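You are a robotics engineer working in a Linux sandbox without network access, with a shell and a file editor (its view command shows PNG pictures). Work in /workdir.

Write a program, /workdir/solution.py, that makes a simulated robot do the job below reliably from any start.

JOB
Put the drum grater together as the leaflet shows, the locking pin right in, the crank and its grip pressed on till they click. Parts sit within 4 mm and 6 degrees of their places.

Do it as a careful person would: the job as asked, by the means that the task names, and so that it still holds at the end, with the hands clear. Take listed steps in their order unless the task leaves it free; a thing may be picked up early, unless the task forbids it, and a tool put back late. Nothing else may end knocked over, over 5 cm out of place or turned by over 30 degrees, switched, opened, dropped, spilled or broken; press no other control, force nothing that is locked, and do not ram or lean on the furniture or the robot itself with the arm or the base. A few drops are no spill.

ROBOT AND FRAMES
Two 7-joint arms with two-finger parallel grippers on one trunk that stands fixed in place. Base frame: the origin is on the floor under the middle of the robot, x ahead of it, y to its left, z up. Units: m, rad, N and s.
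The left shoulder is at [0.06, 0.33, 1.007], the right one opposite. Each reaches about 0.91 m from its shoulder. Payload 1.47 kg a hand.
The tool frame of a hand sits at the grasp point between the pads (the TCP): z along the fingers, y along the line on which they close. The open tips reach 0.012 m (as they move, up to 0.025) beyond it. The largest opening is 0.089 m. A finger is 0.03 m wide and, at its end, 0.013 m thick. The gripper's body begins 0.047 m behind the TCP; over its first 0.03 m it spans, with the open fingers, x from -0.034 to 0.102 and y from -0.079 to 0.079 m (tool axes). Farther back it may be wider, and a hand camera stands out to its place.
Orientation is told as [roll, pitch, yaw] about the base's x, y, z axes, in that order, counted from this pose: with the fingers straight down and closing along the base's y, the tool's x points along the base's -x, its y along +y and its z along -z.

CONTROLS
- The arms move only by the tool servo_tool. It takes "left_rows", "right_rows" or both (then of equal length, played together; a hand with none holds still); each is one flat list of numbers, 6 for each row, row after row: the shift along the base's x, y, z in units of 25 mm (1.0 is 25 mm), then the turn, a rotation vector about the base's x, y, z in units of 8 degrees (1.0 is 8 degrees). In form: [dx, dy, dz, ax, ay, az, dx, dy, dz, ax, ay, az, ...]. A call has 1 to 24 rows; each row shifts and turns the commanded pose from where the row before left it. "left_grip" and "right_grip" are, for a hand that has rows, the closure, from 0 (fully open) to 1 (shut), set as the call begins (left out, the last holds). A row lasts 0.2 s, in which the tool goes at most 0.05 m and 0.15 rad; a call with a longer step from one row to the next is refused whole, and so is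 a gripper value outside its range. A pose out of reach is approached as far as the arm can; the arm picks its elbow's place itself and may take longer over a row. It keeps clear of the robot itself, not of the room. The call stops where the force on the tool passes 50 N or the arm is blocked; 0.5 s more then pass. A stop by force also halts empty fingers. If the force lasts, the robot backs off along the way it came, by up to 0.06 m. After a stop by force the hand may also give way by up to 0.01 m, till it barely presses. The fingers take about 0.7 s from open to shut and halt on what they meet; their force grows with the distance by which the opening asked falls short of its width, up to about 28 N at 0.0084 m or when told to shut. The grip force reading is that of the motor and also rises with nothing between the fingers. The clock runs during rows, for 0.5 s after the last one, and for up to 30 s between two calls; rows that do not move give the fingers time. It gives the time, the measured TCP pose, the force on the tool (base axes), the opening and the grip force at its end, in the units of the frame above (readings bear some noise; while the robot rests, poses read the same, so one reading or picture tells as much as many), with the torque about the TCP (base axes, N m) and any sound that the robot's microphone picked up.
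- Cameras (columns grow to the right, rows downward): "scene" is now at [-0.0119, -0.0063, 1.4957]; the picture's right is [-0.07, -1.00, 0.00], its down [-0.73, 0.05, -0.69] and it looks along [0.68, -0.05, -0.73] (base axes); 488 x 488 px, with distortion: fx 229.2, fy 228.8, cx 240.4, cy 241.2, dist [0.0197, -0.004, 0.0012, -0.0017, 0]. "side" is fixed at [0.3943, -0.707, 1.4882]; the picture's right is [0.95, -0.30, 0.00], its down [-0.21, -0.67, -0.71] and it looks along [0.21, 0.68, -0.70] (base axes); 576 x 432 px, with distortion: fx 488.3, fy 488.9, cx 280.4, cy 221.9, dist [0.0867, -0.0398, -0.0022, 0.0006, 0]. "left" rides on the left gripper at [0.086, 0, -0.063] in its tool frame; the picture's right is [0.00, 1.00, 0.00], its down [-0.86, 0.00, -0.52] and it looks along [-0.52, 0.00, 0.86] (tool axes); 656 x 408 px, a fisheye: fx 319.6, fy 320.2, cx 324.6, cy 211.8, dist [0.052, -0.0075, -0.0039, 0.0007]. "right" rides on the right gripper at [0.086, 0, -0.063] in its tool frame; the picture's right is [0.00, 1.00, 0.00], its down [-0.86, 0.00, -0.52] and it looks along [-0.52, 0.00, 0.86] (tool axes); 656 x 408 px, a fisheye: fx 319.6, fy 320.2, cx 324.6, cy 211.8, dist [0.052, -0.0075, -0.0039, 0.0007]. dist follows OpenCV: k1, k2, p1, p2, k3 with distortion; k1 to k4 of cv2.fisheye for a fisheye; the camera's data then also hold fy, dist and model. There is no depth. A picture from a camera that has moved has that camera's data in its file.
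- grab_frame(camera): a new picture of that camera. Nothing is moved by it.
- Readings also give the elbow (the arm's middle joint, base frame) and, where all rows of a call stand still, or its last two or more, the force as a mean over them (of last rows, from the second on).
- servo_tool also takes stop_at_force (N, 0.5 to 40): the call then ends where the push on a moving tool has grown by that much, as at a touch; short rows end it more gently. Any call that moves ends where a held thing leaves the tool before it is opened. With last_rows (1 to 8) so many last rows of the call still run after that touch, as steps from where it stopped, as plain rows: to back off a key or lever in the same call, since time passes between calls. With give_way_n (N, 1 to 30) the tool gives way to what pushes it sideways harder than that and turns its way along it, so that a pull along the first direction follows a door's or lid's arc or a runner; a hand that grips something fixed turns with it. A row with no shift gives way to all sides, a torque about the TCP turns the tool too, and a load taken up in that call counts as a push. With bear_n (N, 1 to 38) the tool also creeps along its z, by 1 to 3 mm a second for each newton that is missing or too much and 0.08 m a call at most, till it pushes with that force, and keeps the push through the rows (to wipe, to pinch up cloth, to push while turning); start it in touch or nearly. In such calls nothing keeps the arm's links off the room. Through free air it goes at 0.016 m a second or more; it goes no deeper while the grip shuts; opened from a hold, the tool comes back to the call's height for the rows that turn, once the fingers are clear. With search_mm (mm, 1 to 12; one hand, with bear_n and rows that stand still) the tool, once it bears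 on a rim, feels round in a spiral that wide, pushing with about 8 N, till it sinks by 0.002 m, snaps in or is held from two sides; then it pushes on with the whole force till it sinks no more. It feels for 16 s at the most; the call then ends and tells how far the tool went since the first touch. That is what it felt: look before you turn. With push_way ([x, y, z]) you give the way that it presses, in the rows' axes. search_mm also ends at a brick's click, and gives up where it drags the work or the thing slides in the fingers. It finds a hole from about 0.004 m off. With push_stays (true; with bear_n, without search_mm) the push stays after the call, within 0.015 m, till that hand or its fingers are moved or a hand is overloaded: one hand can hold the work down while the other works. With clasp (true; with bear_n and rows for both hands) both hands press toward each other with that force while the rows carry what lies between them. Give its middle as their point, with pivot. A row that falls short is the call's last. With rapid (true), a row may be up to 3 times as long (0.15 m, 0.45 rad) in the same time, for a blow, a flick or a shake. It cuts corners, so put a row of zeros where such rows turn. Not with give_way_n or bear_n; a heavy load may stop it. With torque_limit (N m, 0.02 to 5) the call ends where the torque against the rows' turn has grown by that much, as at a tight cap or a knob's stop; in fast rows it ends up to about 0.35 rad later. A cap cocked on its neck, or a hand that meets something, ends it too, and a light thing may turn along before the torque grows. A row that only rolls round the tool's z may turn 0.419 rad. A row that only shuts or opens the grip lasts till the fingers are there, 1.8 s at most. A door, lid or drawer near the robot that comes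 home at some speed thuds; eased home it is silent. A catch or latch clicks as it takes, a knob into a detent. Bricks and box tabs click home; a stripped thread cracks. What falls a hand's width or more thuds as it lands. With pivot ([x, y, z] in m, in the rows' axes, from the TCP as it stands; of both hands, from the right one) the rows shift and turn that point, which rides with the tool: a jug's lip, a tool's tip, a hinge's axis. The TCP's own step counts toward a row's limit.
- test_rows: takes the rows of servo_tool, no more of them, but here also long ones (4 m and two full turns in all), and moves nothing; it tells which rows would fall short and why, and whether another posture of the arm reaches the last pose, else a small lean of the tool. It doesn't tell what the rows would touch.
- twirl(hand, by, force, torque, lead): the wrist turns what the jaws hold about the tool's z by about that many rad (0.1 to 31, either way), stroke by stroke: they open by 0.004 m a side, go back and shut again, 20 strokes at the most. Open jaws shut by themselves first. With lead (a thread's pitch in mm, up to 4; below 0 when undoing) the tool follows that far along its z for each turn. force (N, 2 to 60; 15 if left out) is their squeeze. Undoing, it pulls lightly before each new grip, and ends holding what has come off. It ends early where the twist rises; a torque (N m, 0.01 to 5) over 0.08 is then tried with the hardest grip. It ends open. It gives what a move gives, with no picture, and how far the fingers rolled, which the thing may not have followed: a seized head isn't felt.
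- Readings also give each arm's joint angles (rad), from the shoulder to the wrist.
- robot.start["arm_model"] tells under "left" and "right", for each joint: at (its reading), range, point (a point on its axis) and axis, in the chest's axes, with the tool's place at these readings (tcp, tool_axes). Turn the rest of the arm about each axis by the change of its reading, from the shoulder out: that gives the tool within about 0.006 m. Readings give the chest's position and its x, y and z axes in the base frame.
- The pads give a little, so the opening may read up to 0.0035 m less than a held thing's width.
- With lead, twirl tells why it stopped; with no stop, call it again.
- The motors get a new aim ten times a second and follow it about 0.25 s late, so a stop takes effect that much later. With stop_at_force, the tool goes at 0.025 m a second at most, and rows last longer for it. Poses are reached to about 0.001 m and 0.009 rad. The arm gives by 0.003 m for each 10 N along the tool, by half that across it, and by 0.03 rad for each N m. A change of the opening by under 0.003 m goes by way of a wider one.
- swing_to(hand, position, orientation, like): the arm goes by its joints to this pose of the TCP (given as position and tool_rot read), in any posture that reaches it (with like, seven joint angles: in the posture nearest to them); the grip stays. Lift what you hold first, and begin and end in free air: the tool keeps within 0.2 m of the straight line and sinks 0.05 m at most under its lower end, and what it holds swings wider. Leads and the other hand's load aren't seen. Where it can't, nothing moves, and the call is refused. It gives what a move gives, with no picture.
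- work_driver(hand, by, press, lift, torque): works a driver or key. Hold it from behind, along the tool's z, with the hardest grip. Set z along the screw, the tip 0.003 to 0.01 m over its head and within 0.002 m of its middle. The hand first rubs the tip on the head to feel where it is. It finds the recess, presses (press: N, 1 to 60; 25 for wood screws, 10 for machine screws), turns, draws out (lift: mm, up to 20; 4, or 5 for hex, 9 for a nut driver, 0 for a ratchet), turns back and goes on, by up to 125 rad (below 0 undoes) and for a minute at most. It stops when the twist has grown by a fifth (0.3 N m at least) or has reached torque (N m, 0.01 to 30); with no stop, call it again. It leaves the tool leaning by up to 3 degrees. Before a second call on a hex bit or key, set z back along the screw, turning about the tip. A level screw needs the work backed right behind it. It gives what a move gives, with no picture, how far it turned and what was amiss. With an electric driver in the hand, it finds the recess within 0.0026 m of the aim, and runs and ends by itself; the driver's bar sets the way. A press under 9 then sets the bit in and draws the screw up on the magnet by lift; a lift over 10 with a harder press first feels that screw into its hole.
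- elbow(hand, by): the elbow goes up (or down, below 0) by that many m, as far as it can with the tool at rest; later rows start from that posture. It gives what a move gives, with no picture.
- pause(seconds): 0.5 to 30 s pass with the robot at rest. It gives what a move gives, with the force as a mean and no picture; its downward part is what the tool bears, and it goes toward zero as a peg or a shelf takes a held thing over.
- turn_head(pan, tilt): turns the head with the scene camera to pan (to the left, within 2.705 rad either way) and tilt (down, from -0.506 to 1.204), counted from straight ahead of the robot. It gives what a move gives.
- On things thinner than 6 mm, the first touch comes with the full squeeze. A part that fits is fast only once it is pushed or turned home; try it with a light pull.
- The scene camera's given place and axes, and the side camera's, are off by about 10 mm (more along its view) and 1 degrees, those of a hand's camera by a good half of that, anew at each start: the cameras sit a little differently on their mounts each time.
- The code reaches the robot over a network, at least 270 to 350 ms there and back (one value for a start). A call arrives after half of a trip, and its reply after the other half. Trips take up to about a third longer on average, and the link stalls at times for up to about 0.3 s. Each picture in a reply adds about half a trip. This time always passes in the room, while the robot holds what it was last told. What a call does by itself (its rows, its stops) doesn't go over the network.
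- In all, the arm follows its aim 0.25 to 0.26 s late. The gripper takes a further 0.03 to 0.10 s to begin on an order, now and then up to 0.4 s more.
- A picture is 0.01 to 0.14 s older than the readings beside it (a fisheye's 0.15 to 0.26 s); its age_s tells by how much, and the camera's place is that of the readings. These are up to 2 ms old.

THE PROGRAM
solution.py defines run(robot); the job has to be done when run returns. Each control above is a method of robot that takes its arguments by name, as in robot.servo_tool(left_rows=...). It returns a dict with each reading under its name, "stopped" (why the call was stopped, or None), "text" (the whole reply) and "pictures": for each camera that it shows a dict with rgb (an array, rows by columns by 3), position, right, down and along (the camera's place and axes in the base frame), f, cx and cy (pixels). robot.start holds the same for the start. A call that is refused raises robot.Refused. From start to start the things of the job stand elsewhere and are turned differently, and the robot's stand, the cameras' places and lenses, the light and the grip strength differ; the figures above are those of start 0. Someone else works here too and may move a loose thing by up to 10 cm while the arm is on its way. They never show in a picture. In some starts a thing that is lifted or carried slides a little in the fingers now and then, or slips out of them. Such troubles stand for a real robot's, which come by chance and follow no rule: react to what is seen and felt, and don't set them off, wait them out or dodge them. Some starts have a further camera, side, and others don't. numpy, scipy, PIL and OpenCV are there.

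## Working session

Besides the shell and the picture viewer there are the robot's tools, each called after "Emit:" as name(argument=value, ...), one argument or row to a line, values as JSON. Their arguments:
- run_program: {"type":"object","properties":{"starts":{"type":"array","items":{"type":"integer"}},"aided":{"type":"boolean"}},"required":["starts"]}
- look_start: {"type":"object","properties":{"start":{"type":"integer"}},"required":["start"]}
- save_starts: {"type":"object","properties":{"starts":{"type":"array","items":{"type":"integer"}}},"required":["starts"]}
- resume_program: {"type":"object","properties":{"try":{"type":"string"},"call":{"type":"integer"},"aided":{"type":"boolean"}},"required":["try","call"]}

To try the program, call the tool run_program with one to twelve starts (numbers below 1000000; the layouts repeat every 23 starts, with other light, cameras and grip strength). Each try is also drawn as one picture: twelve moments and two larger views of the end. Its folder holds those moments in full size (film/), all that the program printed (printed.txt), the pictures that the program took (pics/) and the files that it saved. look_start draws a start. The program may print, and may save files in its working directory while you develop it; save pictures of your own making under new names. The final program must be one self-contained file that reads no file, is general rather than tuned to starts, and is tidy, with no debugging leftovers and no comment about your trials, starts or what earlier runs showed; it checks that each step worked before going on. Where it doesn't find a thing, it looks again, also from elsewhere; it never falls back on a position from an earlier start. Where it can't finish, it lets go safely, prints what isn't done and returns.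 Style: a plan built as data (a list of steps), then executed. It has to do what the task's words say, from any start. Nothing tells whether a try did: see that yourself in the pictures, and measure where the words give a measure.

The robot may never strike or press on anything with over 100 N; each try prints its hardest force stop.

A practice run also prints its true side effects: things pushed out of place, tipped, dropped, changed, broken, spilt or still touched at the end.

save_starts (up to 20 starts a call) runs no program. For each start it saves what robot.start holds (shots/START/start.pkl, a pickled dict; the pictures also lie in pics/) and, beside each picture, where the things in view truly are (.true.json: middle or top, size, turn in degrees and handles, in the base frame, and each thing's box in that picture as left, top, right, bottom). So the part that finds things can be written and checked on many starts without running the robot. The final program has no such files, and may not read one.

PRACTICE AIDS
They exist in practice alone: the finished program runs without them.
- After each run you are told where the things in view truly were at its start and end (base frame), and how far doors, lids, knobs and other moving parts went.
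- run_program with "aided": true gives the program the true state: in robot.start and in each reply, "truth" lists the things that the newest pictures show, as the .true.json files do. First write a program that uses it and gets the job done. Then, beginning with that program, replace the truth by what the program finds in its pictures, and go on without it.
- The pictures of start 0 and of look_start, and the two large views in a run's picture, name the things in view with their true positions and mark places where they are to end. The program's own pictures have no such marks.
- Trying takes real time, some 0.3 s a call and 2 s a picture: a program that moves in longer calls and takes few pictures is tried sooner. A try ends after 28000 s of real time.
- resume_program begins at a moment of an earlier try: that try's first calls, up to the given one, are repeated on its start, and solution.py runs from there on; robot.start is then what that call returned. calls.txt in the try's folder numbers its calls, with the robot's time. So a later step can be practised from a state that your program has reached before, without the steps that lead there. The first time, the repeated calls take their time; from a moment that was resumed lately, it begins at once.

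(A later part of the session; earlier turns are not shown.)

```bash
cd /workdir && cat src/d_vision.py src/e_parts.py
```

```text
# ------------------------------------------------------------------ vision

COLOURS = {"grey": (0.04, -0.08), "wood": (0.28, -0.42), "red": (1.0, -0.12), "teal": (-0.67, -0.09),
           "orange": (0.65, -0.83), "yellow": (0.24, -1.25)}

FAINT = 2.5


class View:
    """One picture of a hand camera. mounts holds each camera's correction."""

    def __init__(self, picture, hand, tool_pose, opening, mounts):
        self.hand, self.mounts, self.tool = hand, mounts, tool_pose
        self.focal = np.array([picture["f"], picture["fy"]])
        self.centre = np.array([picture["cx"], picture["cy"]])
        self.dist = np.array(picture["dist"][:4])
        axes = np.array([picture["right"], picture["down"], picture["along"]]).T
        self.told = frame(picture["position"], Rotation.from_matrix(axes).as_matrix())
        self.opening = opening
        rgb = np.asarray(picture["rgb"], np.float32)
        self.tone = cv2.GaussianBlur(np.sqrt(rgb + 20) * 22, (0, 0), 0.7)
        rgb = cv2.GaussianBlur(rgb, (0, 0), 0.7)
        chroma = np.log(rgb[..., ::2] + 8) - np.log(rgb[..., 1:2] + 8)
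        self.colours = np.argmin([np.sum((chroma - c) ** 2, 2) for c in COLOURS.values()], 0).astype(np.uint8)
        self.glare = ((rgb.max(2) > 230) & (rgb.min(2) < 0.75 * rgb.max(2))).astype(np.uint8)
        self.light = rgb.sum(2).astype(np.uint16)
        self.novel = np.ones_like(self.colours)
        self.remask()

    @property
    def camera(self):
        return self.told @ self.mounts[self.hand]

    @property
    def eye(self):
        return self.camera[:3, 3]

    def pixel(self, points):
        ray = apply(inv(self.camera), points)
        off = np.hypot(ray[..., 0], ray[..., 1]) + 1e-12
        theta = np.minimum(np.arctan2(off, ray[..., 2]), 1.5)
        bent = theta * np.polyval(np.r_[self.dist[::-1], 1], theta ** 2)
        return ray[..., :2] * (bent / off)[..., None] * self.focal + self.centre

    def remask(self):
        """Marks the pixels that show the room, not the fingers or the lens's rim."""
        rows, columns = np.indices(self.light.shape)
        free = np.hypot(columns - self.centre[0], rows - self.centre[1]) < 350
        free[:3] = free[-3:] = free[:, :3] = free[:, -3:] = False
        self.free = free.astype(np.uint8)
        for box in finger_boxes(self.opening):
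            hull = cv2.convexHull(self.pixel(apply(self.tool, corners(box))).astype(np.int32))
            cv2.fillConvexPoly(self.free, hull, 0)
            cv2.polylines(self.free, [hull], True, 0, 9)

    def blind_to(self, things):
        """A copy of the view in which these (shape, pose) pairs' edges, and what they hide, count for nothing."""
        view = copy(self)
        view.novel, view.free = np.ones_like(self.novel), self.free.copy()
        for shape, pose in things:
            i = shape.outline(apply(inv(pose), self.eye))
            dashes = shape.points[i, None] + shape.tangents[i, None] * [[-shape.step / 2], [shape.step / 2]]
            dashes = self.pixel(apply(pose, dashes)).round().astype(np.int32, order="C")
            cv2.polylines(view.novel, dashes, False, 0, 4)
            if shape.patterned and len(i):
                cv2.fillConvexPoly(view.novel, cv2.convexHull(dashes.reshape(-1, 2)), 0)
            for points in (apply(pose, rings.reshape(-1, 3)) for rings in shape.lofts):
                if points[:, 2].min() > TABLE + 0.075:
                    cv2.fillConvexPoly(view.free, cv2.convexHull(self.pixel(points).astype(np.int32)), 0)
        return view

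    def shows(self, pixels):
        return sample(self.free, pixels, cv2.INTER_NEAREST) > 0

    def painted(self, colour, pixels):
        """Which pixels show this colour, or one that is too washed out to tell."""
        shown, glare = (sample(image, pixels, cv2.INTER_NEAREST) for image in (self.colours, self.glare))
        return self.shows(pixels) & ((shown == list(COLOURS).index(colour)) | (glare > 0))

    def steps(self, pixels, normals, reach):
        """Offsets and heights of the strongest steps in tone along each normal."""
        offsets = np.arange(-reach - 1, reach + 1.01, 0.5)
        scan = pixels[:, None] + offsets[:, None] * normals[:, None]
        beside = normals[:, None, ::-1] * [1.5, -1.5]
        tone = sum(sample(self.tone, scan + side * beside, cv2.INTER_CUBIC) for side in (-1, 0, 1)) / 3
        slope = tone[:, 2:] - tone[:, :-2]
        grey = slope.mean(2)
        slope = np.sqrt(grey ** 2 + 2 * np.sum((slope - grey[..., None]) ** 2, 2))
        before, here, after = slope[:, :-2], slope[:, 1:-1], slope[:, 2:]
        height = here * (here > before) * (here >= after) * sample(self.novel, scan[:, 2:-2], cv2.INTER_NEAREST)
        place = offsets[2:-2] + 0.25 * (before - after) / np.minimum(before - 2 * here + after, -1e-6)
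        best = np.argsort(-height, 1)[:, :6]
        height = np.take_along_axis(height, best, 1)
        return np.where(height > 0, np.take_along_axis(place, best, 1), 0), height


def sample(image, pixels, how=cv2.INTER_LINEAR):
    grid = pixels.astype(np.float32)
    if grid.ndim == 2:
        return cv2.remap(image, grid[None], None, how)[0] if len(grid) else np.zeros((0,) + image.shape[2:])
    return cv2.remap(image, grid, None, how)


class Atlas:
    """What several views show of level edges, by place, height and direction."""
    WAYS = 8
    LAYER = TRAY_FLOOR

    def __init__(self, views, low, high, cell):
        self.low, self.cell = np.array(low), cell
        self.size = np.ceil((np.array(high) - low) / cell).astype(int)
        self.views, self.layers, self.sheets = views, {}, []
        for view in views:
            grain = (view.eye[2] - TABLE) / 330
            across = np.arange(-480, 480) * grain
            ground = np.stack(np.broadcast_arrays(view.eye[0] + across[:, None], view.eye[1] + across, TABLE), 2)
            pixels = view.pixel(ground)
            tone = sample(view.tone, pixels)
            dx, dy = cv2.Sobel(tone, -1, 0, 1) / 8, cv2.Sobel(tone, -1, 1, 0) / 8
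            xx, yy, xy = (dx * dx).mean(2), (dy * dy).mean(2), (dx * dy).mean(2)
            power = np.hypot(xx - yy, 2 * xy)
            edge = power / (power + FAINT ** 2) * sample(view.novel, pixels)
            way = np.arctan2(2 * xy, xx - yy)
            slant = np.hypot(across[:, None], across) / (330 * grain)
            trust = (cv2.erode(sample(view.free, pixels), np.ones((5, 5))) / (1 + slant ** 4)).astype(np.float32)
            spread = np.ones((int(2.2 * cell / grain) | 1,) * 2, np.uint8)
            maps = [cv2.dilate(edge * np.maximum(np.cos(way - 2 * np.pi * k / self.WAYS), 0).astype(np.float32) ** 2,
                               spread) for k in range(self.WAYS)]
            clutter = cv2.blur(sum(maps) / self.WAYS, (15, 15))
            maps = [np.maximum(m - clutter, 0) * trust for m in maps] + [trust]
            self.sheets.append((view, grain, [(m * 255).astype(np.uint8) for m in maps]))

    def flatten(self, view, grain, image, z):
        """A view's top-down image, resampled on the atlas's grid at height z."""
        scale = (view.eye[2] - TABLE) / max(view.eye[2] - z, 0.01) / grain
        start = (self.low - view.eye[:2]) * scale + 480
        warp = np.array([[scale * self.cell, 0, start[1]], [0, scale * self.cell, start[0]]])
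        return cv2.warpAffine(image, warp, tuple(self.size[::-1]), flags=cv2.INTER_LINEAR | cv2.WARP_INVERSE_MAP)

    def layer(self, level):
        if level not in self.layers:
            total = np.zeros((self.WAYS + 1, *self.size), np.float32)
            for view, grain, maps in self.sheets:
                for k, image in enumerate(maps):
                    total[k] += self.flatten(view, grain, image, TABLE + level * self.LAYER)
            self.layers[level] = (total[:-1] * 255 / (total[-1] + 100)).astype(np.uint8)
        return self.layers[level]

    def painted(self, colour, z):
        """The share of the views that show this colour, by place at height z."""
        votes = seen = 0
        for view in self.views:
            pixels = view.pixel(np.dstack([self.places(), np.full(self.size, z)]))
            votes, seen = votes + view.painted(colour, pixels), seen + view.shows(pixels)
        return votes / np.maximum(seen, 1)

    def places(self):
        return self.low + np.stack(np.indices(self.size), 2) * self.cell

    def match(self, shape, rest, span, floors, allowed, count):
        """The best (score, pose) pairs for a shape that rests as given, turned by up to span; floors: in layers."""
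        i = shape.outline(apply(inv(rest), UP * 3))
        tangents = shape.tangents[i] @ rest[:3, :3].T
        weights = shape.weights[i] * (np.abs(tangents[:, 2]) < 0.5)
        points = apply(rest, shape.points[i])
        if shape.clear:
            weights *= np.where(points[:, 2] > points[:, 2].max() / 2, 1, 0.2)
        chosen = np.searchsorted(np.cumsum(weights), (np.arange(71) + 0.5) / 71 * weights.sum())
        points, tangents = points[chosen], tangents[chosen]
        levels = np.round(points[:, 2] / self.LAYER).astype(int)
        pad = int(np.hypot(points[:, 0], points[:, 1]).max() / self.cell) + 2
        stack = {level: np.pad(sum(self.layer(level + floor) * (floors == floor) for floor in np.unique(floors)),
                               ((0, 0), (pad, pad), (pad, pad))) for level in set(levels)}
        best, best_yaw = np.zeros(self.size, np.uint16), np.zeros(self.size)
        for yaw in np.linspace(0, span, int(np.radians(span) * max(pad, 14) / 1.6) + 1, endpoint=False):
            cells = np.round(apply(rz(yaw), points)[:, :2] / self.cell).astype(int) + pad
            ways = np.degrees(np.arctan2(tangents[:, 1], tangents[:, 0])) + yaw + 90
            ways = np.round(ways / 180 * self.WAYS).astype(int) % self.WAYS
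            total = np.zeros(self.size, np.uint16)
            for level, way, (x, y) in zip(levels, ways, cells):
                total += stack[level][way, x:x + self.size[0], y:y + self.size[1]]
            best_yaw[total > best] = yaw
            np.maximum(best, total, out=best)
        score, found = best / (255 * len(points)) * allowed, []
        for _ in range(count):
            x, y = np.unravel_index(score.argmax(), score.shape)
            place = np.r_[self.low + np.array([x, y]) * self.cell, TABLE + self.LAYER * floors[x, y]]
            found.append((score[x, y], frame(place) @ rz(best_yaw[x, y]) @ rest))
            near = max(5, pad // 2)
            score[max(x - near, 0):x + near, max(y - near, 0):y + near] = 0
        return found


@dataclass
class Guess:
    """A shape's pose being fitted. slack: its freedom (mm, degrees) along axes."""
    shape: Shape
    pose: np.ndarray
    views: list
    slack: tuple = (20, 20, 0.01, 0.01, 0.01, 20)
    axes: np.ndarray = field(default_factory=lambda: np.eye(3))
    covers: np.ndarray = field(default_factory=lambda: np.zeros((0, 3, 3)))
    pivot: np.ndarray = None
    score: float = 0
    seen: float = 0

    @property
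    def evidence(self):
        return (self.score - 0.3) * self.seen

    @property
    def centre(self):
        return apply(self.pose, self.shape.middle if self.pivot is None else self.pivot)

    def visible(self, view):
        i = self.shape.outline(apply(inv(self.pose), view.eye))
        i = i[view.shows(view.pixel(apply(self.pose, self.shape.points[i])))]
        return i[~hidden(view.eye, apply(self.pose, self.shape.points[i]), self.covers)]


def fit(guesses, blurs=(3, 2, 1.3, 0.9), mounts=None):
    """Pulls the shapes' edges onto the pictures' edges, and with mounts the cameras too."""
    units = np.r_[[MM] * 3, [np.radians(1)] * 3]
    count = 6 * len(guesses)
    slack = np.r_[np.ravel([g.slack for g in guesses]), [6, 6, 8, 0.7, 0.7, 0.7] * 2 if mounts else []]
    moved = np.zeros(len(slack))
    if mounts:
        moved[count:] = np.ravel([np.r_[mounts[h][:3, 3], rotvec(mounts[h])] / units for h in HANDS])
    shown = {}
    for turn_number, blur in enumerate(blurs):
        rows = []
        for n, guess in enumerate(guesses):
            for view in guess.views:
                if turn_number % 3 == 0:
                    shown[n, view] = guess.visible(view)
                i = shown[n, view]
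                if len(i) < 5:
                    continue
                points = apply(guess.pose, guess.shape.points[i])
                pixels = view.pixel(points)
                flow = (view.pixel(points + 1e-5 * np.eye(3)[:, None]) - pixels) / 1e-5
                along = np.einsum("dnk,nd->nk", flow, guess.shape.tangents[i] @ guess.pose[:3, :3].T)
                normals = unit(along)[:, ::-1] * [1, -1]
                pull = np.einsum("dnk,nk->nd", flow, normals)
                slopes = np.zeros((len(i), len(slack)))
                slopes[:, 6 * n:6 * n + 6] = np.c_[pull @ guess.axes,
                                                   np.cross(points - guess.centre, pull) @ guess.axes] * units
                if mounts:
                    k, axes = count + 6 * HANDS.index(view.hand), view.camera[:3, :3]
                    slopes[:, k:k + 6] = -np.c_[pull @ axes, np.cross(points - view.eye, pull) @ axes] * units
                weights = (guess.shape.weights[i] * np.minimum(np.linalg.norm(along, axis=1) / 1200, 1)
                           * (0.3 + 0.7 * sample(view.novel, pixels, cv2.INTER_NEAREST)))
                rows.append((slopes, *view.steps(pixels, normals, np.ceil(2.5 * blur) + 1), weights,
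                             np.full(len(i), n)))
        if not rows:
            return
        slopes, offsets, heights, weights, owner = (np.concatenate(column) for column in zip(*rows))
        clearness = heights ** 2 / (heights ** 2 + FAINT ** 2)
        change = np.zeros(len(slack))
        for _ in range(8):
            belief = clearness * np.exp(-0.5 * ((offsets - (slopes @ change)[:, None]) / blur) ** 2)
            share = belief / (belief.sum(1, keepdims=True) + 0.15) * weights[:, None] / 10
            change = np.linalg.solve(slopes.T @ (slopes * share.sum(1)[:, None]) + np.diag(slack ** -2.0),
                                     slopes.T @ (share * offsets).sum(1) - moved / slack ** 2)
        moved += change
        for n, guess in enumerate(guesses):
            step = change[6 * n:6 * n + 6] * units
            guess.pose = shifted(about(guess.centre, turn(guess.axes @ step[3:])) @ guess.pose, guess.axes @ step[:3])
            guess.seen = weights[owner == n].sum()
            guess.score = (weights * belief.max(1))[owner == n].sum() / (guess.seen + 5)
        for k, hand in enumerate(HANDS if mounts else ()):
            step = change[count + 6 * k:count + 6 * k + 6] * units
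            mounts[hand] = mounts[hand] @ frame(step[:3]) @ turn(step[3:])


# ------------------------------------------------------------------- parts

@dataclass
class Grasp:
    """The tool's pose in the part's frame. A rough grasp will do to shift the part, not to fit it."""
    pose: np.ndarray
    width: float
    opening: float
    cost: float = 0
    rough: bool = False

    def fits(self, opening):
        """Whether fingers that shut to this opening have the part between them."""
        return -GIVE < opening - self.width < (11 if self.rough else 1.2) * MM


def pinches(spots, azimuths, width, bites, tilts=range(-180, 180, 15), rolls=(0, -12, 12, -24, 24),
            place=np.eye(4), cost=0, rough=False):
    """Grasps with the pads on a spot and the tips a bite beyond it; first listed is best."""
    found = []
    for spot, azimuth, bite, tilt, roll in itertools.product(spots, azimuths, bites, tilts, rolls):
        pads = place @ tool(np.array(spot) * MM, azimuth, tilt) @ rx(roll)
        price = (cost + 0.03 * length(np.subtract(spot, spots[0])) + 0.12 * (bites[0] - bite) + 6 * (width > 75)
                 + (3 + abs(roll) / 6 if roll else 0))
        found.append(Grasp(pads @ at(0, 0, bite - tip_depth(width * MM) / MM), width * MM,
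                           min(OPEN, (width + 14 + 0.3 * abs(roll)) * MM), price, rough or roll != 0))
    return found


def rough_pinches(axis, width, bites, *spots):
    """Grasps from all round that close along one of the part's axes, to take it up after a fall."""
    across = {"x": rz(90), "y": np.eye(4), "z": rx(90)}[axis]
    return [grasp for spot in spots for grasp in pinches(
        [(0, 0, 0)], (0, 180), width, bites, rolls=(0,), place=at(*spot) @ across, cost=2, rough=True)]


def crank_pinches(side):
    """Grasps on the crank's arm as it lies on one side; to fit it, the hand keeps away from the hub."""
    spot, place, found = [(-4.8, 8.5 * side, 0)], rx(-90 * side), []
    for way in (1, -1):
        azimuth, cost = [-90 * side * way], 1 - way
        found += pinches(spot, azimuth, 12, (6,), (0,), place=place, cost=cost)
        found += pinches(spot, azimuth, 12, (5,), (15 * way,), place=place, cost=cost)
        found += pinches(spot, azimuth, 12, (4, 0), (-30, -15, 15, 30), place=place, cost=2, rough=True)
    return found


@dataclass
class Part:
    """How a part can lie, look and be held.

    rests, falls: (turn, yaw span) of the ways it lies as laid out, and may lie after a fall;
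    stages: turns in which to let go of a fallen part that one move can't stand up;
    twins: turns that leave it the same; doubles: turns that leave it nearly so;
    cores: inner points that show its colour; holes: (frame, radius) of its dark spots;
    hinge: the point that it swings about once it is fitted.
    """
    name: str
    rests: list
    grasps: list
    twins: list = field(default_factory=lambda: [np.eye(4)])
    doubles: list = ()
    falls: list = ()
    stages: list = ()
    colour: str = None
    cores: tuple = ()
    holes: tuple = ()
    hinge: np.ndarray = None

    def __post_init__(self):
        self.shape = SHAPES[self.name]
        self.rests, self.falls = ([(self.resting(turned), span) for turned, span in ways]
                                  for ways in (self.rests, self.falls))

    def bottom(self, pose):
        return apply(pose, self.shape.points)[:, 2].min()

    def resting(self, turned):
        """The part turned so, with its middle over the origin and its lowest point at height 0."""
        turned = frame(axes=turned[:3, :3])
        x, y, _ = apply(turned, self.shape.middle)
        return shifted(turned, [-x, -y, -self.bottom(turned)])

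    def twin_nearest(self, pose, other):
        """The twin that brings a pose nearest to another."""
        return min(self.twins, key=lambda twin: apart(pose @ twin, other)[1])

    def levelled(self, pose):
        """The same pose; a round part is spun to have its z axis upwards."""
        return pose @ rx(np.degrees(np.arctan2(-pose[2, 1], pose[2, 2]))) if self.twins is SPINS else pose

    @cached_property
    def tools(self):
        return np.array([grasp.pose for grasp in self.grasps])

    @cached_property
    def rough(self):
        return np.array([grasp.rough for grasp in self.grasps])

    @cached_property
    def costs(self):
        return np.array([grasp.cost for grasp in self.grasps])


UPRIGHT = np.eye(4)
HALF_TURNS = [rz(0), rz(180)]
SQUARE = (0, 90, 180, 270)
SPINS = [rx(degrees) for degrees in range(0, 360, 10)]
HUB = np.array([0, 0, 31]) * MM
KEYS = [Grasp(tool(np.array([24, 0, 45.6]) * MM, way), 0, 0) for way in SQUARE]

PARTS = {part.name: part for part in [
    Part("foot", [(UPRIGHT, 360)],
         pinches([(24, 0, 33)], SQUARE, 48, (10, 4), range(-45, 46, 15), (0,), rough=True)),
    Part("tub", [(UPRIGHT, 180)],
         pinches([(0, 0, 42), (0, 20, 42), (0, -20, 42)], (90, 270), 56, (12, 6))
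         + rough_pinches("y", 2, (7, 2), (0, 53, 42), (0, -53, 42))
         + rough_pinches("x", 55, (8,), *itertools.product([0], (38, -38), (38, 12)))
         + rough_pinches("z", 50, (8,), *itertools.product((16, -16), (40, -40), [25])),
         HALF_TURNS, falls=[(ry(92), 360), (rx(180), 180), (rx(92), 360)], stages=[ry(30), ry(-30), rx(92), rx(-92)]),
    Part("column", [(UPRIGHT, 90)],
         pinches([(0, 0, 81)], SQUARE, 30, (13, 4, 0))
         + [grasp for axis in "xy" for grasp in rough_pinches(axis, 30, (8, 2), (0, 0, 48), (0, 0, 15))],
         HALF_TURNS, [rz(90), at(0, 0, 96) @ rx(180), at(0, 0, 96) @ rx(180) @ rz(90)], [(ry(90), 180)],
         holes=[(rz(way) @ at(0, -15, 79.5) @ rx(90), 4.5) for way in (0, 180)]),
    Part("housing", [(UPRIGHT, 360)],
         pinches([(0, 0, 111), (0, 0, 115)], SQUARE, 43.6, (10, 5))
         + rough_pinches("x", 41, (8,), (0, 0, 16))
         + rough_pinches("y", 59.4, (10,), (26, 0, 66.5), (-26, 0, 66.5)),
         doubles=[rz(180), at(0, 0, 133) @ rx(180), at(0, 0, 133) @ ry(180)],
         falls=[(rx(84), 360), (rx(96), 360), (ry(90), 360)],
         colour="teal", cores=[(30, 0, 66), (-25, 0, 80), (0, 0, 100), (0, 0, 25)]),
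    Part("pin", [(UPRIGHT, 360)],
         pinches([(-26, 0, 0)], (180,), 15.6, (1.5,), (-18,), (0,))
         + pinches([(-23, 0, 0)], (0, 180), 15.6, (1.5,), (0, 18), (0,), cost=1)
         + rough_pinches("y", 15.6, (1.5,), (-23, 0, 0), (-35, 0, 0), (-12, 0, 0), (-45, 0, 0))
         + rough_pinches("y", 8, (1.5,), (16, 0, 0), (28, 0, 0), (40, 0, 0))
         + rough_pinches("x", 82, (5.5,), *itertools.product([0], (0, 5, -5, 10, -10), [0])),
         SPINS, [at(-46, 0, 0) @ rz(180)], colour="red", cores=[(-35, 0, 0), (-23, 0, 0), (-11, 0, 0)]),
    Part("drum", [(UPRIGHT, 360)],
         pinches([(-63, 0, 0)], (180,), 46.6, (13.5,), (0, -15), (0,))
         + pinches([(-15, 0, 0)], (0, 180), 46.6, (10,), range(-45, 46, 15), cost=1)
         + rough_pinches("y", 46.6, (8,), (15, 0, 0)),
         SPINS, [at(-30, 0, 0) @ rz(180)], [(ry(-90), 0)]),
    Part("crank", [(rx(90), 360), (rx(-90), 360)],
         crank_pinches(1) + crank_pinches(-1)
         + rough_pinches("z", 23.4, (0, -3), (-20, 0, 31)) + rough_pinches("z", 7.4, (0, -2), (17, 0, -31))
         + rough_pinches("y", 14, (4, 0), (-4.8, 0, 0)),
         [about(HUB, spin) for spin in SPINS], falls=[(ry(-79), 360), (ry(107), 360)], hinge=HUB,
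         colour="grey", cores=[(-5, 0, 0), (-8, 0, 31), (-5, 0, -31)]),
    Part("grip", [(UPRIGHT, 180)],
         pinches([(5.2, 0, 0)], (0,), 23.2, (2.3,), (-15,), (0,))
         + pinches([(0, 0, 0)], (0, 180), 23.2, (2,), (0, 15), (0,), cost=1)
         + rough_pinches("y", 23.2, (0, -2), (10, 0, 0), (-10, 0, 0)) + rough_pinches("x", 38, (0, -2), (0, 0, 0)),
         SPINS, [rz(180)], [(ry(-90), 0)],
         colour="yellow", cores=[(0, 0, 0), (10, 0, 0), (-8, 0, 3)], holes=[(at(-19, 0, 0) @ ry(-90), 4.7)]),
    Part("hopper", [(UPRIGHT, 180)],
         pinches([(0, 0, 28), (15, 0, 28), (-15, 0, 28)], (0, 180), 58, (10, 5))
         + rough_pinches("y", 53.5, (6,), (12, 0, 6), (-12, 0, 6))
         + rough_pinches("x", 53.4, (8,), *itertools.product([0], (15, -15), (0, -5))),
         HALF_TURNS, falls=[(rx(180), 180), (rx(94.6), 360)], stages=[ry(75), ry(-75), rx(30), rx(-30)]),
    Part("pusher", [(UPRIGHT, 90)],
         pinches([(0, 0, 71)], range(0, 360, 30), 23, (10, 5))
         + [grasp for axis in "xy" for grasp in rough_pinches(axis, 34.4, (8, 2), (0, 0, 30), (0, 0, 46))]
         + rough_pinches("z", 82, (8,), (0, 0, 41)),
         [rz(way) for way in SQUARE], falls=[(ry(90), 360)],
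         colour="orange", cores=[(0, 0, 15), (0, 0, 40), (0, 0, 68)]),
]}


def tinted(part, guess):
    """The share of the part's core points that show its colour, of those that nothing hides."""
    votes = []
    for view in guess.views if part.colour else ():
        points = apply(guess.pose, np.array(part.cores) * MM)
        pixels = view.pixel(points)
        votes.extend(view.painted(part.colour, pixels)[view.shows(pixels) & ~hidden(view.eye, points, guess.covers)])
    return np.mean(votes) if votes else 1


def hollowness(part, pose, views):
    """The evidence that dark spots lie where the part's holes should."""
    ring = np.array([rz(way)[:3, 0] for way in range(0, 360, 45)])
    total = 0
    for (place, radius), view in itertools.product(part.holes, views):
        hole = pose @ place
        sight = view.eye - hole[:3, 3]
        facing = unit(sight) @ hole[:3, 2]
        pixels = view.pixel(apply(hole, np.vstack([0.3 * ring, 1.9 * ring]) * radius * MM))
        if facing > 0.25 and view.shows(pixels).all():
            light = sample(view.light, pixels) + 1.0
            contrast = 1 - np.sort(light[:8])[:3].mean() / np.sort(light[8:])[2]
            total += (np.clip(contrast / 0.25, 0, 1) - 0.5) * facing * 12 / length(sight)
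    return total
```

```bash
cd /workdir && cat src/f_scene.py src/g_rig.py
```

```text
# ------------------------------------------------------------------- scene

TRAYS = ("left tray", "right tray")
SURE = 0.6
SEATED = 0.48
BELIEVABLE = 0.42
PLAUSIBLE = 0.33
LEANING = (20, 20, 8, 10, 10, 20)
LEANS = [np.eye(4)] + [tip(degrees) for tip in (rx, ry) for degrees in (20, -20, 40, -40)]
SLIDES = ([at(x, 0, z) for x, z in ((0, 0), (6, 0), (-6, 0), (0, 6), (0, -5), (0, 12))]
          + [ry(pitch) for pitch in (8, -8, 18, -18)])
SKEWS = [at(0, 0, z) @ rx(roll) @ ry(pitch) for z in (0, 6) for roll, pitch in (
    (0, 0), (8, 0), (-8, 0), (16, 0), (-16, 0), (24, 0), (-24, 0), (0, 30), (0, -30), (0, 45), (0, -45))]


def shape_of(name):
    return SHAPES[name.split()[-1]]


def nearest_views(views, point, count=5):
    showing = [view for view in views if view.shows(view.pixel(point[None]))[0]] or views
    return sorted(showing, key=lambda view: length(view.eye - point))[:count]


def merit(part, guess):
    """How well a guess bears out the part's edges and colour; nothing if there is none, or it sinks into the table."""
    if guess.pose is None or part.bottom(guess.pose) < TABLE - 5 * MM:
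        return 0
    return guess.score * (0.5 + 0.5 * min(1, tinted(part, guess) / 0.7))


class Scene:
    """Where everything is believed to be.

    poses: the things on the table; views: the pictures that showed them there; seats: the fitted parts,
    in the foot's frame; marks: the first sightings, which the cameras are calibrated on;
    handled: the parts that may no longer lie the way they were laid out; whereabouts: the poses they surely had last.
    """

    def __init__(self, mounts):
        self.mounts = mounts
        self.poses = {}
        self.views = {}
        self.seats = {}
        self.marks = {}
        self.handled = set()
        self.whereabouts = {}
        self.close_ups = Counter()
        self.footprints = []
        self.cradles = []

    def loose(self):
        return [name for name in PARTS if name in self.poses and name != "foot" and name not in self.seats]

    def pose(self, name):
        return self.poses["foot"] @ self.seats[name] if name in self.seats else self.poses[name]

    def clouds(self, skip=()):
        clouds = {name: apply(self.pose(name), shape_of(name).cloud)
                  for name in {*self.poses, *self.seats} if name not in skip}
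        return {name: cloud[cloud[:, 2] > TABLE + 2 * TRAY_FLOOR] if name in TRAYS else cloud
                for name, cloud in clouds.items()}

    def beyond_rim(self, places):
        """The distance of places from the nearest tray's rim; below 0 on a tray."""
        distances = []
        for name in TRAYS:
            pose = self.poses[name]
            outside = np.abs((places - pose[:2, 3]) @ pose[:2, :2]) - [0.111, 0.151]
            distances.append(np.linalg.norm(np.maximum(outside, 0), axis=-1) + np.minimum(outside.max(-1), 0))
        return np.min(distances, 0) - 0.017

    def floor(self, places):
        return TABLE + TRAY_FLOOR * (self.beyond_rim(places) < 0)

    def on_table(self, places):
        """How far places lie inside the hull of all that was seen standing on the table."""
        hull = cv2.convexHull(np.vstack(self.footprints).astype(np.float32))
        return np.array([cv2.pointPolygonTest(hull, (float(x), float(y)), True) for x, y in places])

    def covers(self, skip, held=()):
        """The triangles that may hide a part: the assembly's, and those of held (name, pose) pairs."""
        pairs = [(name, self.pose(name)) for name in ("foot", *self.seats) if name not in skip] + list(held)
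        return np.vstack([apply(pose, SHAPES[name].triangles) for name, pose in pairs if not SHAPES[name].clear]
                         + [np.zeros((0, 3, 3))])

    def take_in(self, views):
        """Finds the trays, the leaflet and the foot, and calibrates the cameras on them."""
        atlas = Atlas(views, (0.3, -0.75), (1.15, 0.65), 5 * MM)
        level, ahead = np.zeros(atlas.size, int), atlas.places()[..., 0]
        trays = [pose for _, pose in atlas.match(SHAPES["tray"], UPRIGHT, 180, level, ahead < 0.95, 2)]
        behind = ahead - np.mean([pose[0, 3] for pose in trays]) - 0.24
        found = dict(zip(TRAYS, sorted(trays, key=lambda pose: -pose[1, 3])))
        found["foot"] = atlas.match(SHAPES["foot"], UPRIGHT, 360, level, behind < -0.03, 1)[0][1]
        guesses = {name: Guess(shape_of(name), pose, views) for name, pose in found.items()}
        fit(list(guesses.values()), (8, 8, 6, 4, 3, 2, 1.5), self.mounts)
        pose = atlas.match(SHAPES["leaflet"], rz(-20), 40, level, np.abs(behind) < 0.13, 1)[0][1]
        guesses["leaflet"] = Guess(SHAPES["leaflet"], pose, views)
        fit([guesses["leaflet"]], (8, 6, 4, 3, 2))
        for view in views:
            view.remask()
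        for name, guess in guesses.items():
            if guess.score < BELIEVABLE:
                raise Setback(f"the {name} was not found")
        for name, guess in guesses.items():
            self.poses[name], self.views[name] = guess.pose, views

    def calibrate(self, views):
        """Refines the cameras and all poses together, and notes the table's known extent."""
        self.marks = {name: Guess(shape_of(name), pose, nearest_views(views, pose[:3, 3], 8))
                      for name, pose in self.poses.items() if name != "leaflet"}
        fit(list(self.marks.values()), (2, 1.5, 1.1, 0.9), self.mounts)
        for name, guess in self.marks.items():
            self.poses[name] = guess.pose
            cloud = apply(guess.pose, guess.shape.cloud)
            self.footprints.append(cloud[cloud[:, 2] < TABLE + 0.015, :2])
        self.footprints.append(apply(self.poses["leaflet"], np.array([[0, -0.21, 0], [0, 0.21, 0]]))[:, :2])
        self.cradles = [self.poses[name][:2, 3] for name in ("drum", "grip") if name in self.poses]

    def recalibrate(self, name, view):
        """Adds one of a camera's first near views to the calibration, if its part has not moved yet."""
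        mark = self.marks.get(name)
        if mark and self.close_ups[view.hand] < 3 and apart(mark.pose, self.poses[name])[0] < 3 * MM:
            self.close_ups[view.hand] += 1
            mark.views.append(view)
            fit(list(self.marks.values()), (3, 2, 1.3, 0.9), self.mounts)

    def atlas(self, views, around=None, reach=0.15):
        far = self.poses["leaflet"][0, 3] + 0.1
        low, high = ((0.33, -0.72), (far, 0.66)) if around is None else (around[:2] - reach, around[:2] + reach)
        return Atlas(views, low, high, 2.5 * MM)

    def candidates(self, name, atlas, rests, lifts=(0,), count=None, margin=np.inf):
        """Poses in which the part might lie in one of these ways, best first.

        lifts: how many of the atlas's layers it may lie above the table or tray; count: poses for each way;
        margin: how far it may lie outside the table's known extent, unless it shows its colour.
        """
        part, places = PARTS[name], np.dstack([atlas.places(), np.zeros(atlas.size)])
        local = apply(inv(self.poses["leaflet"]), places)
        allowed = (local[..., 0] < 0) | (np.abs(local[..., 1]) > 0.21)
        floors = (self.beyond_rim(places[..., :2]) < 0).astype(int)
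        if part.colour:
            painted = sum(atlas.painted(part.colour, TABLE + height) > 0.3 for height in (0.012, 0.028, 0.05, 0.08))
            allowed &= cv2.dilate(painted.astype(np.uint8), np.ones((15, 15))) > 0
        if margin < np.inf and part.colour in (None, "grey"):
            allowed &= self.on_table(places[..., :2].reshape(-1, 2)).reshape(atlas.size) > -margin
        count = count or (18 if atlas.views[1:] else 6)
        found = [match for (rest, span), lift in itertools.product(rests, lifts)
                 for match in atlas.match(part.shape, rest, span, np.maximum(floors, lift), allowed, count)]
        return [pose for score, pose in sorted(found, key=lambda match: -match[0]) if score > 0]

    def best_fit(self, name, poses, views, slack=Guess.slack):
        """The best of these poses once fitted, with the part's doubles ruled in or out."""
        part = PARTS[name]

        def fitted(guesses, blurs):
            for guess in guesses:
                fit([guess], blurs)
                guess.pose = part.levelled(guess.pose)
            return sorted(guesses, key=lambda guess: -merit(part, guess))

        guesses = [Guess(part.shape, pose, nearest_views(views, apply(pose, part.shape.middle)), slack)
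                   for pose in poses]
        if not guesses:
            return Guess(part.shape, None, [])
        if slack is LEANING:
            guesses = fitted(guesses, (6, 4, 3))[:10]
        best = fitted(guesses, (4, 2.5, 1.5, 1))[0]
        lowest_allowed = part.bottom(best.pose) - 5 * MM
        doubles = [pose for pose in (best.pose @ turned for turned in part.doubles) if pose[2, 2] > -0.7
                   and 0 < part.bottom(pose) - lowest_allowed < (np.inf if slack is LEANING else 10 * MM)]
        if not doubles:
            return best
        return max(fitted([replace(best, pose=pose) for pose in (best.pose, *doubles)], (2, 1.3, 0.9, 0.9)),
                   key=lambda guess: guess.evidence + hollowness(part, guess.pose, guess.views))

    def search(self, name, atlas, poses):
        """The best pose, and its merit, for a part that lies as laid out: at one of these poses or elsewhere."""
        best = self.best_fit(name, poses + self.candidates(name, atlas, PARTS[name].rests), atlas.views)
        return best.pose, merit(PARTS[name], best)

    def search_fallen(self, name, views, poses, near):
        """The same for a part that may have fallen: it may lie flat in any way, or lean on something near."""
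        part, ways = PARTS[name], PARTS[name].rests + PARTS[name].falls
        known = [(shape_of(other), self.pose(other)) for other in {*self.poses, *self.seats} - {name}]
        blind = [view.blind_to(known) for view in views]
        poses = poses + self.candidates(name, self.atlas(blind, None if views[1:] else near), ways, margin=0.035)

        def rated(best):
            if best.pose is None:
                return None, 0
            whole = replace(best, views=nearest_views(views, best.centre), covers=self.covers(()))
            fit([whole], (2, 1.3, 1))
            far = np.clip(length((whole.centre - near)[:2]) / 0.2 - 1, 0, 1)
            return whole.pose, (merit(part, best) + merit(part, whole)) / 2 - 0.08 * far

        flat = rated(self.best_fit(name, poses, blind))
        if views[1:] and flat[1] < 0.68:
            leans = [(part.resting(lean @ way), 360) for way, _ in ways for lean in LEANS]
            poses = poses[:8] + self.candidates(name, self.atlas(blind, near), leans, range(0, 18, 3), 1, 0.035)[:70]
        else:
            poses = poses[:1]
        leaning = rated(self.best_fit(name, poses + ([flat[0]] if flat[1] > SEATED else []), blind, LEANING))
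        return leaning if leaning[1] > flat[1] + 0.03 else flat

    def find_parts(self, atlas):
        """Finds the loose parts, first those that lie as they were laid out, and gives each find's merit."""
        names = [name for name in PARTS if name != "foot" and name not in self.seats]
        before = {name: [self.poses.pop(name)] if name in self.poses else [] for name in names}
        merits = {}
        for name in names:
            self.views[name] = atlas.views
            if name not in self.handled:
                pose, belief = self.search(name, atlas, before[name])
                if belief > (SURE if self.marks else BELIEVABLE):
                    self.poses[name], self.whereabouts[name], merits[name] = pose, pose, belief
        for name in sorted(set(names) - set(merits), key=lambda name: (not before[name], name)):
            near = self.whereabouts.get(name, self.poses["foot"])[:3, 3]
            pose, merits[name] = self.search_fallen(name, atlas.views, before[name], near) if self.marks else (None, 0)
            if merits[name] > (BELIEVABLE if PARTS[name].colour in (None, "grey") else PLAUSIBLE):
                self.poses[name] = pose
                self.handled.add(name)
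            if merits[name] > SURE:
                self.whereabouts[name] = pose
        return merits

    def lies_at(self, name, pose):
        """Whether a loose part is believed to have about this pose."""
        if name not in self.poses:
            return False
        metres, degrees = apart(pose @ PARTS[name].twin_nearest(pose, self.poses[name]), self.poses[name])
        return metres < 5 * MM and degrees < 10

    def lose(self, name, pose):
        """Forgets where a loose part lies, but not the pose that it last had."""
        self.poses.pop(name, None)
        self.whereabouts[name] = pose
        return pose

    def in_place(self, name, view):
        """The part's fit to a view where it is believed to lie, and whether that bears the belief out."""
        guess = Guess(SHAPES[name], self.poses[name], [view], slack=(1.5, 1.5, 0.01, 0.01, 0.01, 1.5))
        fit([guess], (5, 3, 2, 1.3, 1))
        return guess, merit(PARTS[name], guess) > PLAUSIBLE and apart(guess.pose, self.poses[name])[0] < 4 * MM

    def confirm(self, name, view):
        """Refines a part's pose from a near view, and tells whether it lies about where it was."""
        part, before = PARTS[name], self.poses[name]
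        still, unmoved = self.in_place(name, view)
        if not unmoved or merit(part, still) < SURE:
            finds = [self.search(name, self.atlas([view], before[:3, 3]), [still.pose])]
            if name in self.handled and not unmoved:
                finds.append(self.search_fallen(name, [view], [still.pose], before[:3, 3]))
            pose, belief = max(finds, key=lambda find: find[1])
            if belief < (PLAUSIBLE if unmoved else BELIEVABLE):
                raise Setback(f"the {name} is not where it was")
            if not unmoved or belief > merit(part, still) + 0.1:
                self.poses[name], self.views[name] = pose, [view]
                return False
        self.recalibrate(name, view)
        self.views[name] = self.views[name] + [view]
        slack = LEANING if name in self.handled and self.views[name][4:] else Guess.slack
        self.poses[name] = self.best_fit(name, [before], self.views[name], slack).pose
        return apart(self.poses[name], before)[1] < 15

    def fit_held(self, name, hold, view):
        """The part's pose in the tool frame, and the fit's merit; it may have slid between the pads."""
        part = PARTS[name]
        pads = np.array([0, 0, tip_depth(view.opening) - 0.012])

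        def fitted(slides, slack):
            guesses = [Guess(part.shape, view.tool @ about(pads, slide) @ hold, [view], slack, view.tool[:3, :3],
                             pivot=apply(inv(hold), pads)) for slide in slides]
            fit(guesses, (6, 4, 3, 2, 1.3, 1))
            return max(guesses, key=lambda guess: guess.score)

        best = fitted(SLIDES[:1], (1.5, 0.5, 0.6, 0.7, 1.5, 1))
        for slides, slack in ((SLIDES, (2, 0.5, 2, 0.7, 2, 1)), (SKEWS, (3, 3, 3, 3, 3, 3))):
            if slides is SLIDES or best.score < 0.5:
                rival = fitted(slides, slack)
                best = rival if rival.score > best.score + (0.05 if best.score < SURE else 0.12) else best
        return inv(view.tool) @ best.pose, merit(part, best)

    def refit_foot(self, view):
        """Finds the foot again after it was slid to about where it is believed to be."""
        near = [self.poses["foot"] @ about([0.024, 0, 0], rz(yaw)) for yaw in (0, -6, 6)]
        guesses = [Guess(SHAPES["foot"], pose, [view]) for pose in near]
        fit(guesses, (8, 6, 4, 3, 2, 1.3, 1))
        best = max(guesses, key=lambda guess: guess.score)
        if best.score < BELIEVABLE:
            raise Setback("the foot is not where it was slid to")
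        self.poses["foot"], self.views["foot"] = best.pose, [view]

    def fit_assembly(self, views, held=(), skip=(), starts=None, slack=(2, 2, 0.01, 0.01, 0.01, 1)):
        """Refines the foot's pose from the foot and all that is on it, and tells whether they show."""
        members = {"foot": np.eye(4), **self.seats}
        shape = Shape(*[apply(seat, rings) for name, seat in members.items() for rings in SHAPES[name].lofts
                        if name not in skip and not SHAPES[name].clear], step=3.5 * MM)
        guesses = [Guess(shape, pose, views, slack, covers=self.covers(members, held))
                   for pose in starts or [self.poses["foot"]]]
        fit(guesses, (5, 3, 2, 1.3, 1))
        best = max(guesses, key=lambda guess: guess.score)
        if best.score > PLAUSIBLE:
            self.poses["foot"] = best.pose
        return best.score > PLAUSIBLE

    def find_assembly(self, atlas):
        """Searches the atlas for the foot with what is on it."""
        views = nearest_views(atlas.views, self.poses["foot"][:3, 3], 4)
        starts = [self.poses["foot"], *self.candidates("foot", atlas, PARTS["foot"].rests)[:2]]
        if not self.fit_assembly(views, starts=starts, slack=Guess.slack):
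            raise Setback("the foot was not found")
        self.views["foot"] = atlas.views

    def measure(self, name, starts, views, play, held=()):
        """The best fit of a part on the assembly, from these poses; play: its freedom in the foot's axes."""
        part, covers = PARTS[name], self.covers([name], held)
        play = play if part.hinge is None else (play[0], 0.5, 0.5, 8, 0.5, 0.5)
        guesses = [Guess(part.shape, pose, views, play, self.poses["foot"][:3, :3], covers, part.hinge)
                   for pose in starts]
        if len(guesses) > 4:
            fit(guesses, (6, 4))
            guesses = guesses[:1] + sorted(guesses[1:], key=lambda guess: -guess.score)[:3]
        fit(guesses, (4, 3, 2, 1.3, 1))
        return max(guesses, key=lambda guess: guess.score + 0.03 * (guess is guesses[0]))

    def seat(self, step):
        return self.pose(step.on) @ step.seat if step.on in self.seats else self.poses["foot"] @ step.home

    def way(self, step):
        return self.poses["foot"][:3, :3] @ step.way

    def sight_seat(self, step, view, held):
        """Where a view shows the step's seat to be, going by the part that it is on, which may lean."""
        if not self.fit_assembly([view], held):
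            raise Setback("the foot is not where it was")
        base = self.measure(step.on, [self.pose(step.on)], [view], (1.2, 1.2, 0.01, 0.2, 0.2, 1.5), held)
        return base.pose @ step.seat if base.score > BELIEVABLE else self.seat(step)

    def sight_part(self, step, views):
        """The pose that fits a part best in its seat or on the way in, how far off it is, and its merit."""
        name, part = step.part, PARTS[step.part]
        self.fit_assembly(views, [(name, self.seat(step))] * (part.hinge is None), [name])
        seat = self.seat(step)
        starts = [shifted(seat, -self.way(step) * back * MM) for back in range(0, int(step.mouth) + 1, 5)]
        if part.hinge is not None:
            starts = [start @ twin for start in starts[:3:2] for twin in part.twins]
        best = self.measure(name, starts, views, (*np.where(step.way, 2.5, 0.8), 1.5, 1.5, 1.5))
        return best.pose, length(best.centre - replace(best, pose=seat).centre), merit(part, best)

# --------------------------------------------------------------------- rig

FINGERS_DOWN = np.diag([-1.0, 1.0, -1.0])


class Rig:
    """The robot's controls in terms of poses.

    aim: each hand's commanded pose; holds: the width that a hand has between its fingers;
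    clicked: the parts that were heard to click.
    """

    def __init__(self, robot):
        self.robot, self.reading = robot, robot.start
        self.holds, self.pressed, self.clicked = {}, None, set()
        self.aim = {hand: self.pose(hand) for hand in HANDS}
        self.mounts = {hand: np.eye(4) for hand in HANDS}

    def pose(self, hand):
        turned = Rotation.from_euler("xyz", self.reading[hand + "_tool_rot"]).as_matrix()
        return frame(self.reading[hand + "_position"], turned @ FINGERS_DOWN)

    def opening(self, hand):
        return min(OPEN, max(0, self.reading[hand + "_grip_width"]))

    def twist(self, hand):
        return np.degrees(self.reading[hand + "_joint angles"][6])

    def force(self, hand):
        return np.array(self.reading[hand + "_ft_force"])

    def call(self, control, **arguments):
        """Runs a control, and tells whether it was stopped early."""
        try:
            self.reading = getattr(self.robot, control)(**arguments)
        except self.robot.Refused as refusal:
            raise Setback(f"{control} was refused: {refusal}") from None
        if any(text.startswith("heard") and ("snap" in text or "click" in text)
               for text in self.reading["text"].splitlines()):
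            self.clicked.add(self.pressed)
        return self.reading["stopped"]

    def listen_for(self, name):
        """From now on a click is taken to be this part's."""
        self.pressed = name
        self.clicked.discard(name)

    def rows(self, hand, poses):
        return [float(value) for before, after in zip([self.aim[hand], *poses], poses)
                for value in np.r_[(after - before)[:3, 3] / 0.025, rotvec(after @ inv(before)) / np.radians(8)]]

    def follow(self, paths, opening=None, **options):
        """Plays a path for each given hand together, and tells why they stopped, if they did."""
        count = max(len(poses) for poses in paths.values())
        paths = {hand: [*poses, *[poses[-1]] * (count - len(poses))] for hand, poses in paths.items()}
        if opening is not None:
            options.update({hand + "_grip": float(np.clip(1 - opening / OPEN, 0, 1)) for hand in paths})
        for first in range(0, count, 24):
            piece = {hand: poses[first:first + 24] for hand, poses in paths.items()}
            stopped = self.call("servo_tool", **{hand + "_rows": self.rows(hand, piece[hand]) for hand in piece},
                                **options)
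            yielding = stopped or "bear_n" in options or "give_way_n" in options
            for hand in HANDS if stopped else piece:
                self.aim[hand] = self.pose(hand) if yielding else piece[hand][-1]
            self.check_holds()
            if stopped:
                return stopped
        return None

    def check_holds(self):
        for hand, width in self.holds.items():
            left = f"({hand} hand): the held thing left" in str(self.reading["stopped"])
            if left or self.opening(hand) < width - GIVE:
                del self.holds[hand]
                raise Setback(f"the part slipped in the {hand} hand")

    def go(self, hand, goal, step=0.02, **options):
        return self.follow({hand: line(self.aim[hand], goal, step)}, **options)

    def stay(self, hand, rows=1, **options):
        return self.follow({hand: [self.aim[hand]] * rows}, **options)

    def reaches(self, hand, poses):
        picked = np.unique(np.linspace(0, len(poses) - 1, 24).round().astype(int))
        try:
            reply = self.robot.test_rows(**{hand + "_rows": self.rows(hand, [poses[i] for i in picked])})
        except self.robot.Refused:
            return False
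        return "fall short" not in reply["text"]

    def raise_elbow(self, hand):
        """Lifts an elbow that has drifted aside, so that the arm stays above what stands beside the robot."""
        _, lean, swivel = self.reading[hand + "_joint angles"][:3]
        if abs(swivel) > 0.7 or abs(np.sin(lean) * np.sin(swivel)) > 0.12:
            self.call("elbow", hand=hand, by=0.3)

    def wound(self, hand):
        return abs(self.reading[hand + "_joint angles"][2]) > 1.6

    def unwind(self, hand, pose):
        """Takes the pose by the joints, in the arm's plain elbow-up posture, if there is a way."""
        angles = Rotation.from_matrix(pose[:3, :3] @ FINGERS_DOWN).as_euler("xyz")
        with suppress(Setback):
            self.call("swing_to", hand=hand, position=pose[:3, 3].tolist(), orientation=angles.tolist(),
                      like=[0, 0, 0, 1.87, 0, 1.27, float(np.radians(wrist(hand, pose)[1]))])
        self.aim[hand] = self.pose(hand)

    def look(self, *hands):
        """A view from each given hand, once the arms have settled."""
        self.call("pause", seconds=0.5)
        self.check_holds()
        views = []
        for hand in hands:
            self.aim[hand] = self.pose(hand)
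            views.append(self.view(hand, self.robot.grab_frame(camera=hand)))
        return views

    def view(self, hand, reply):
        return View(reply["pictures"][hand], hand, self.pose(hand), self.opening(hand), self.mounts)
```

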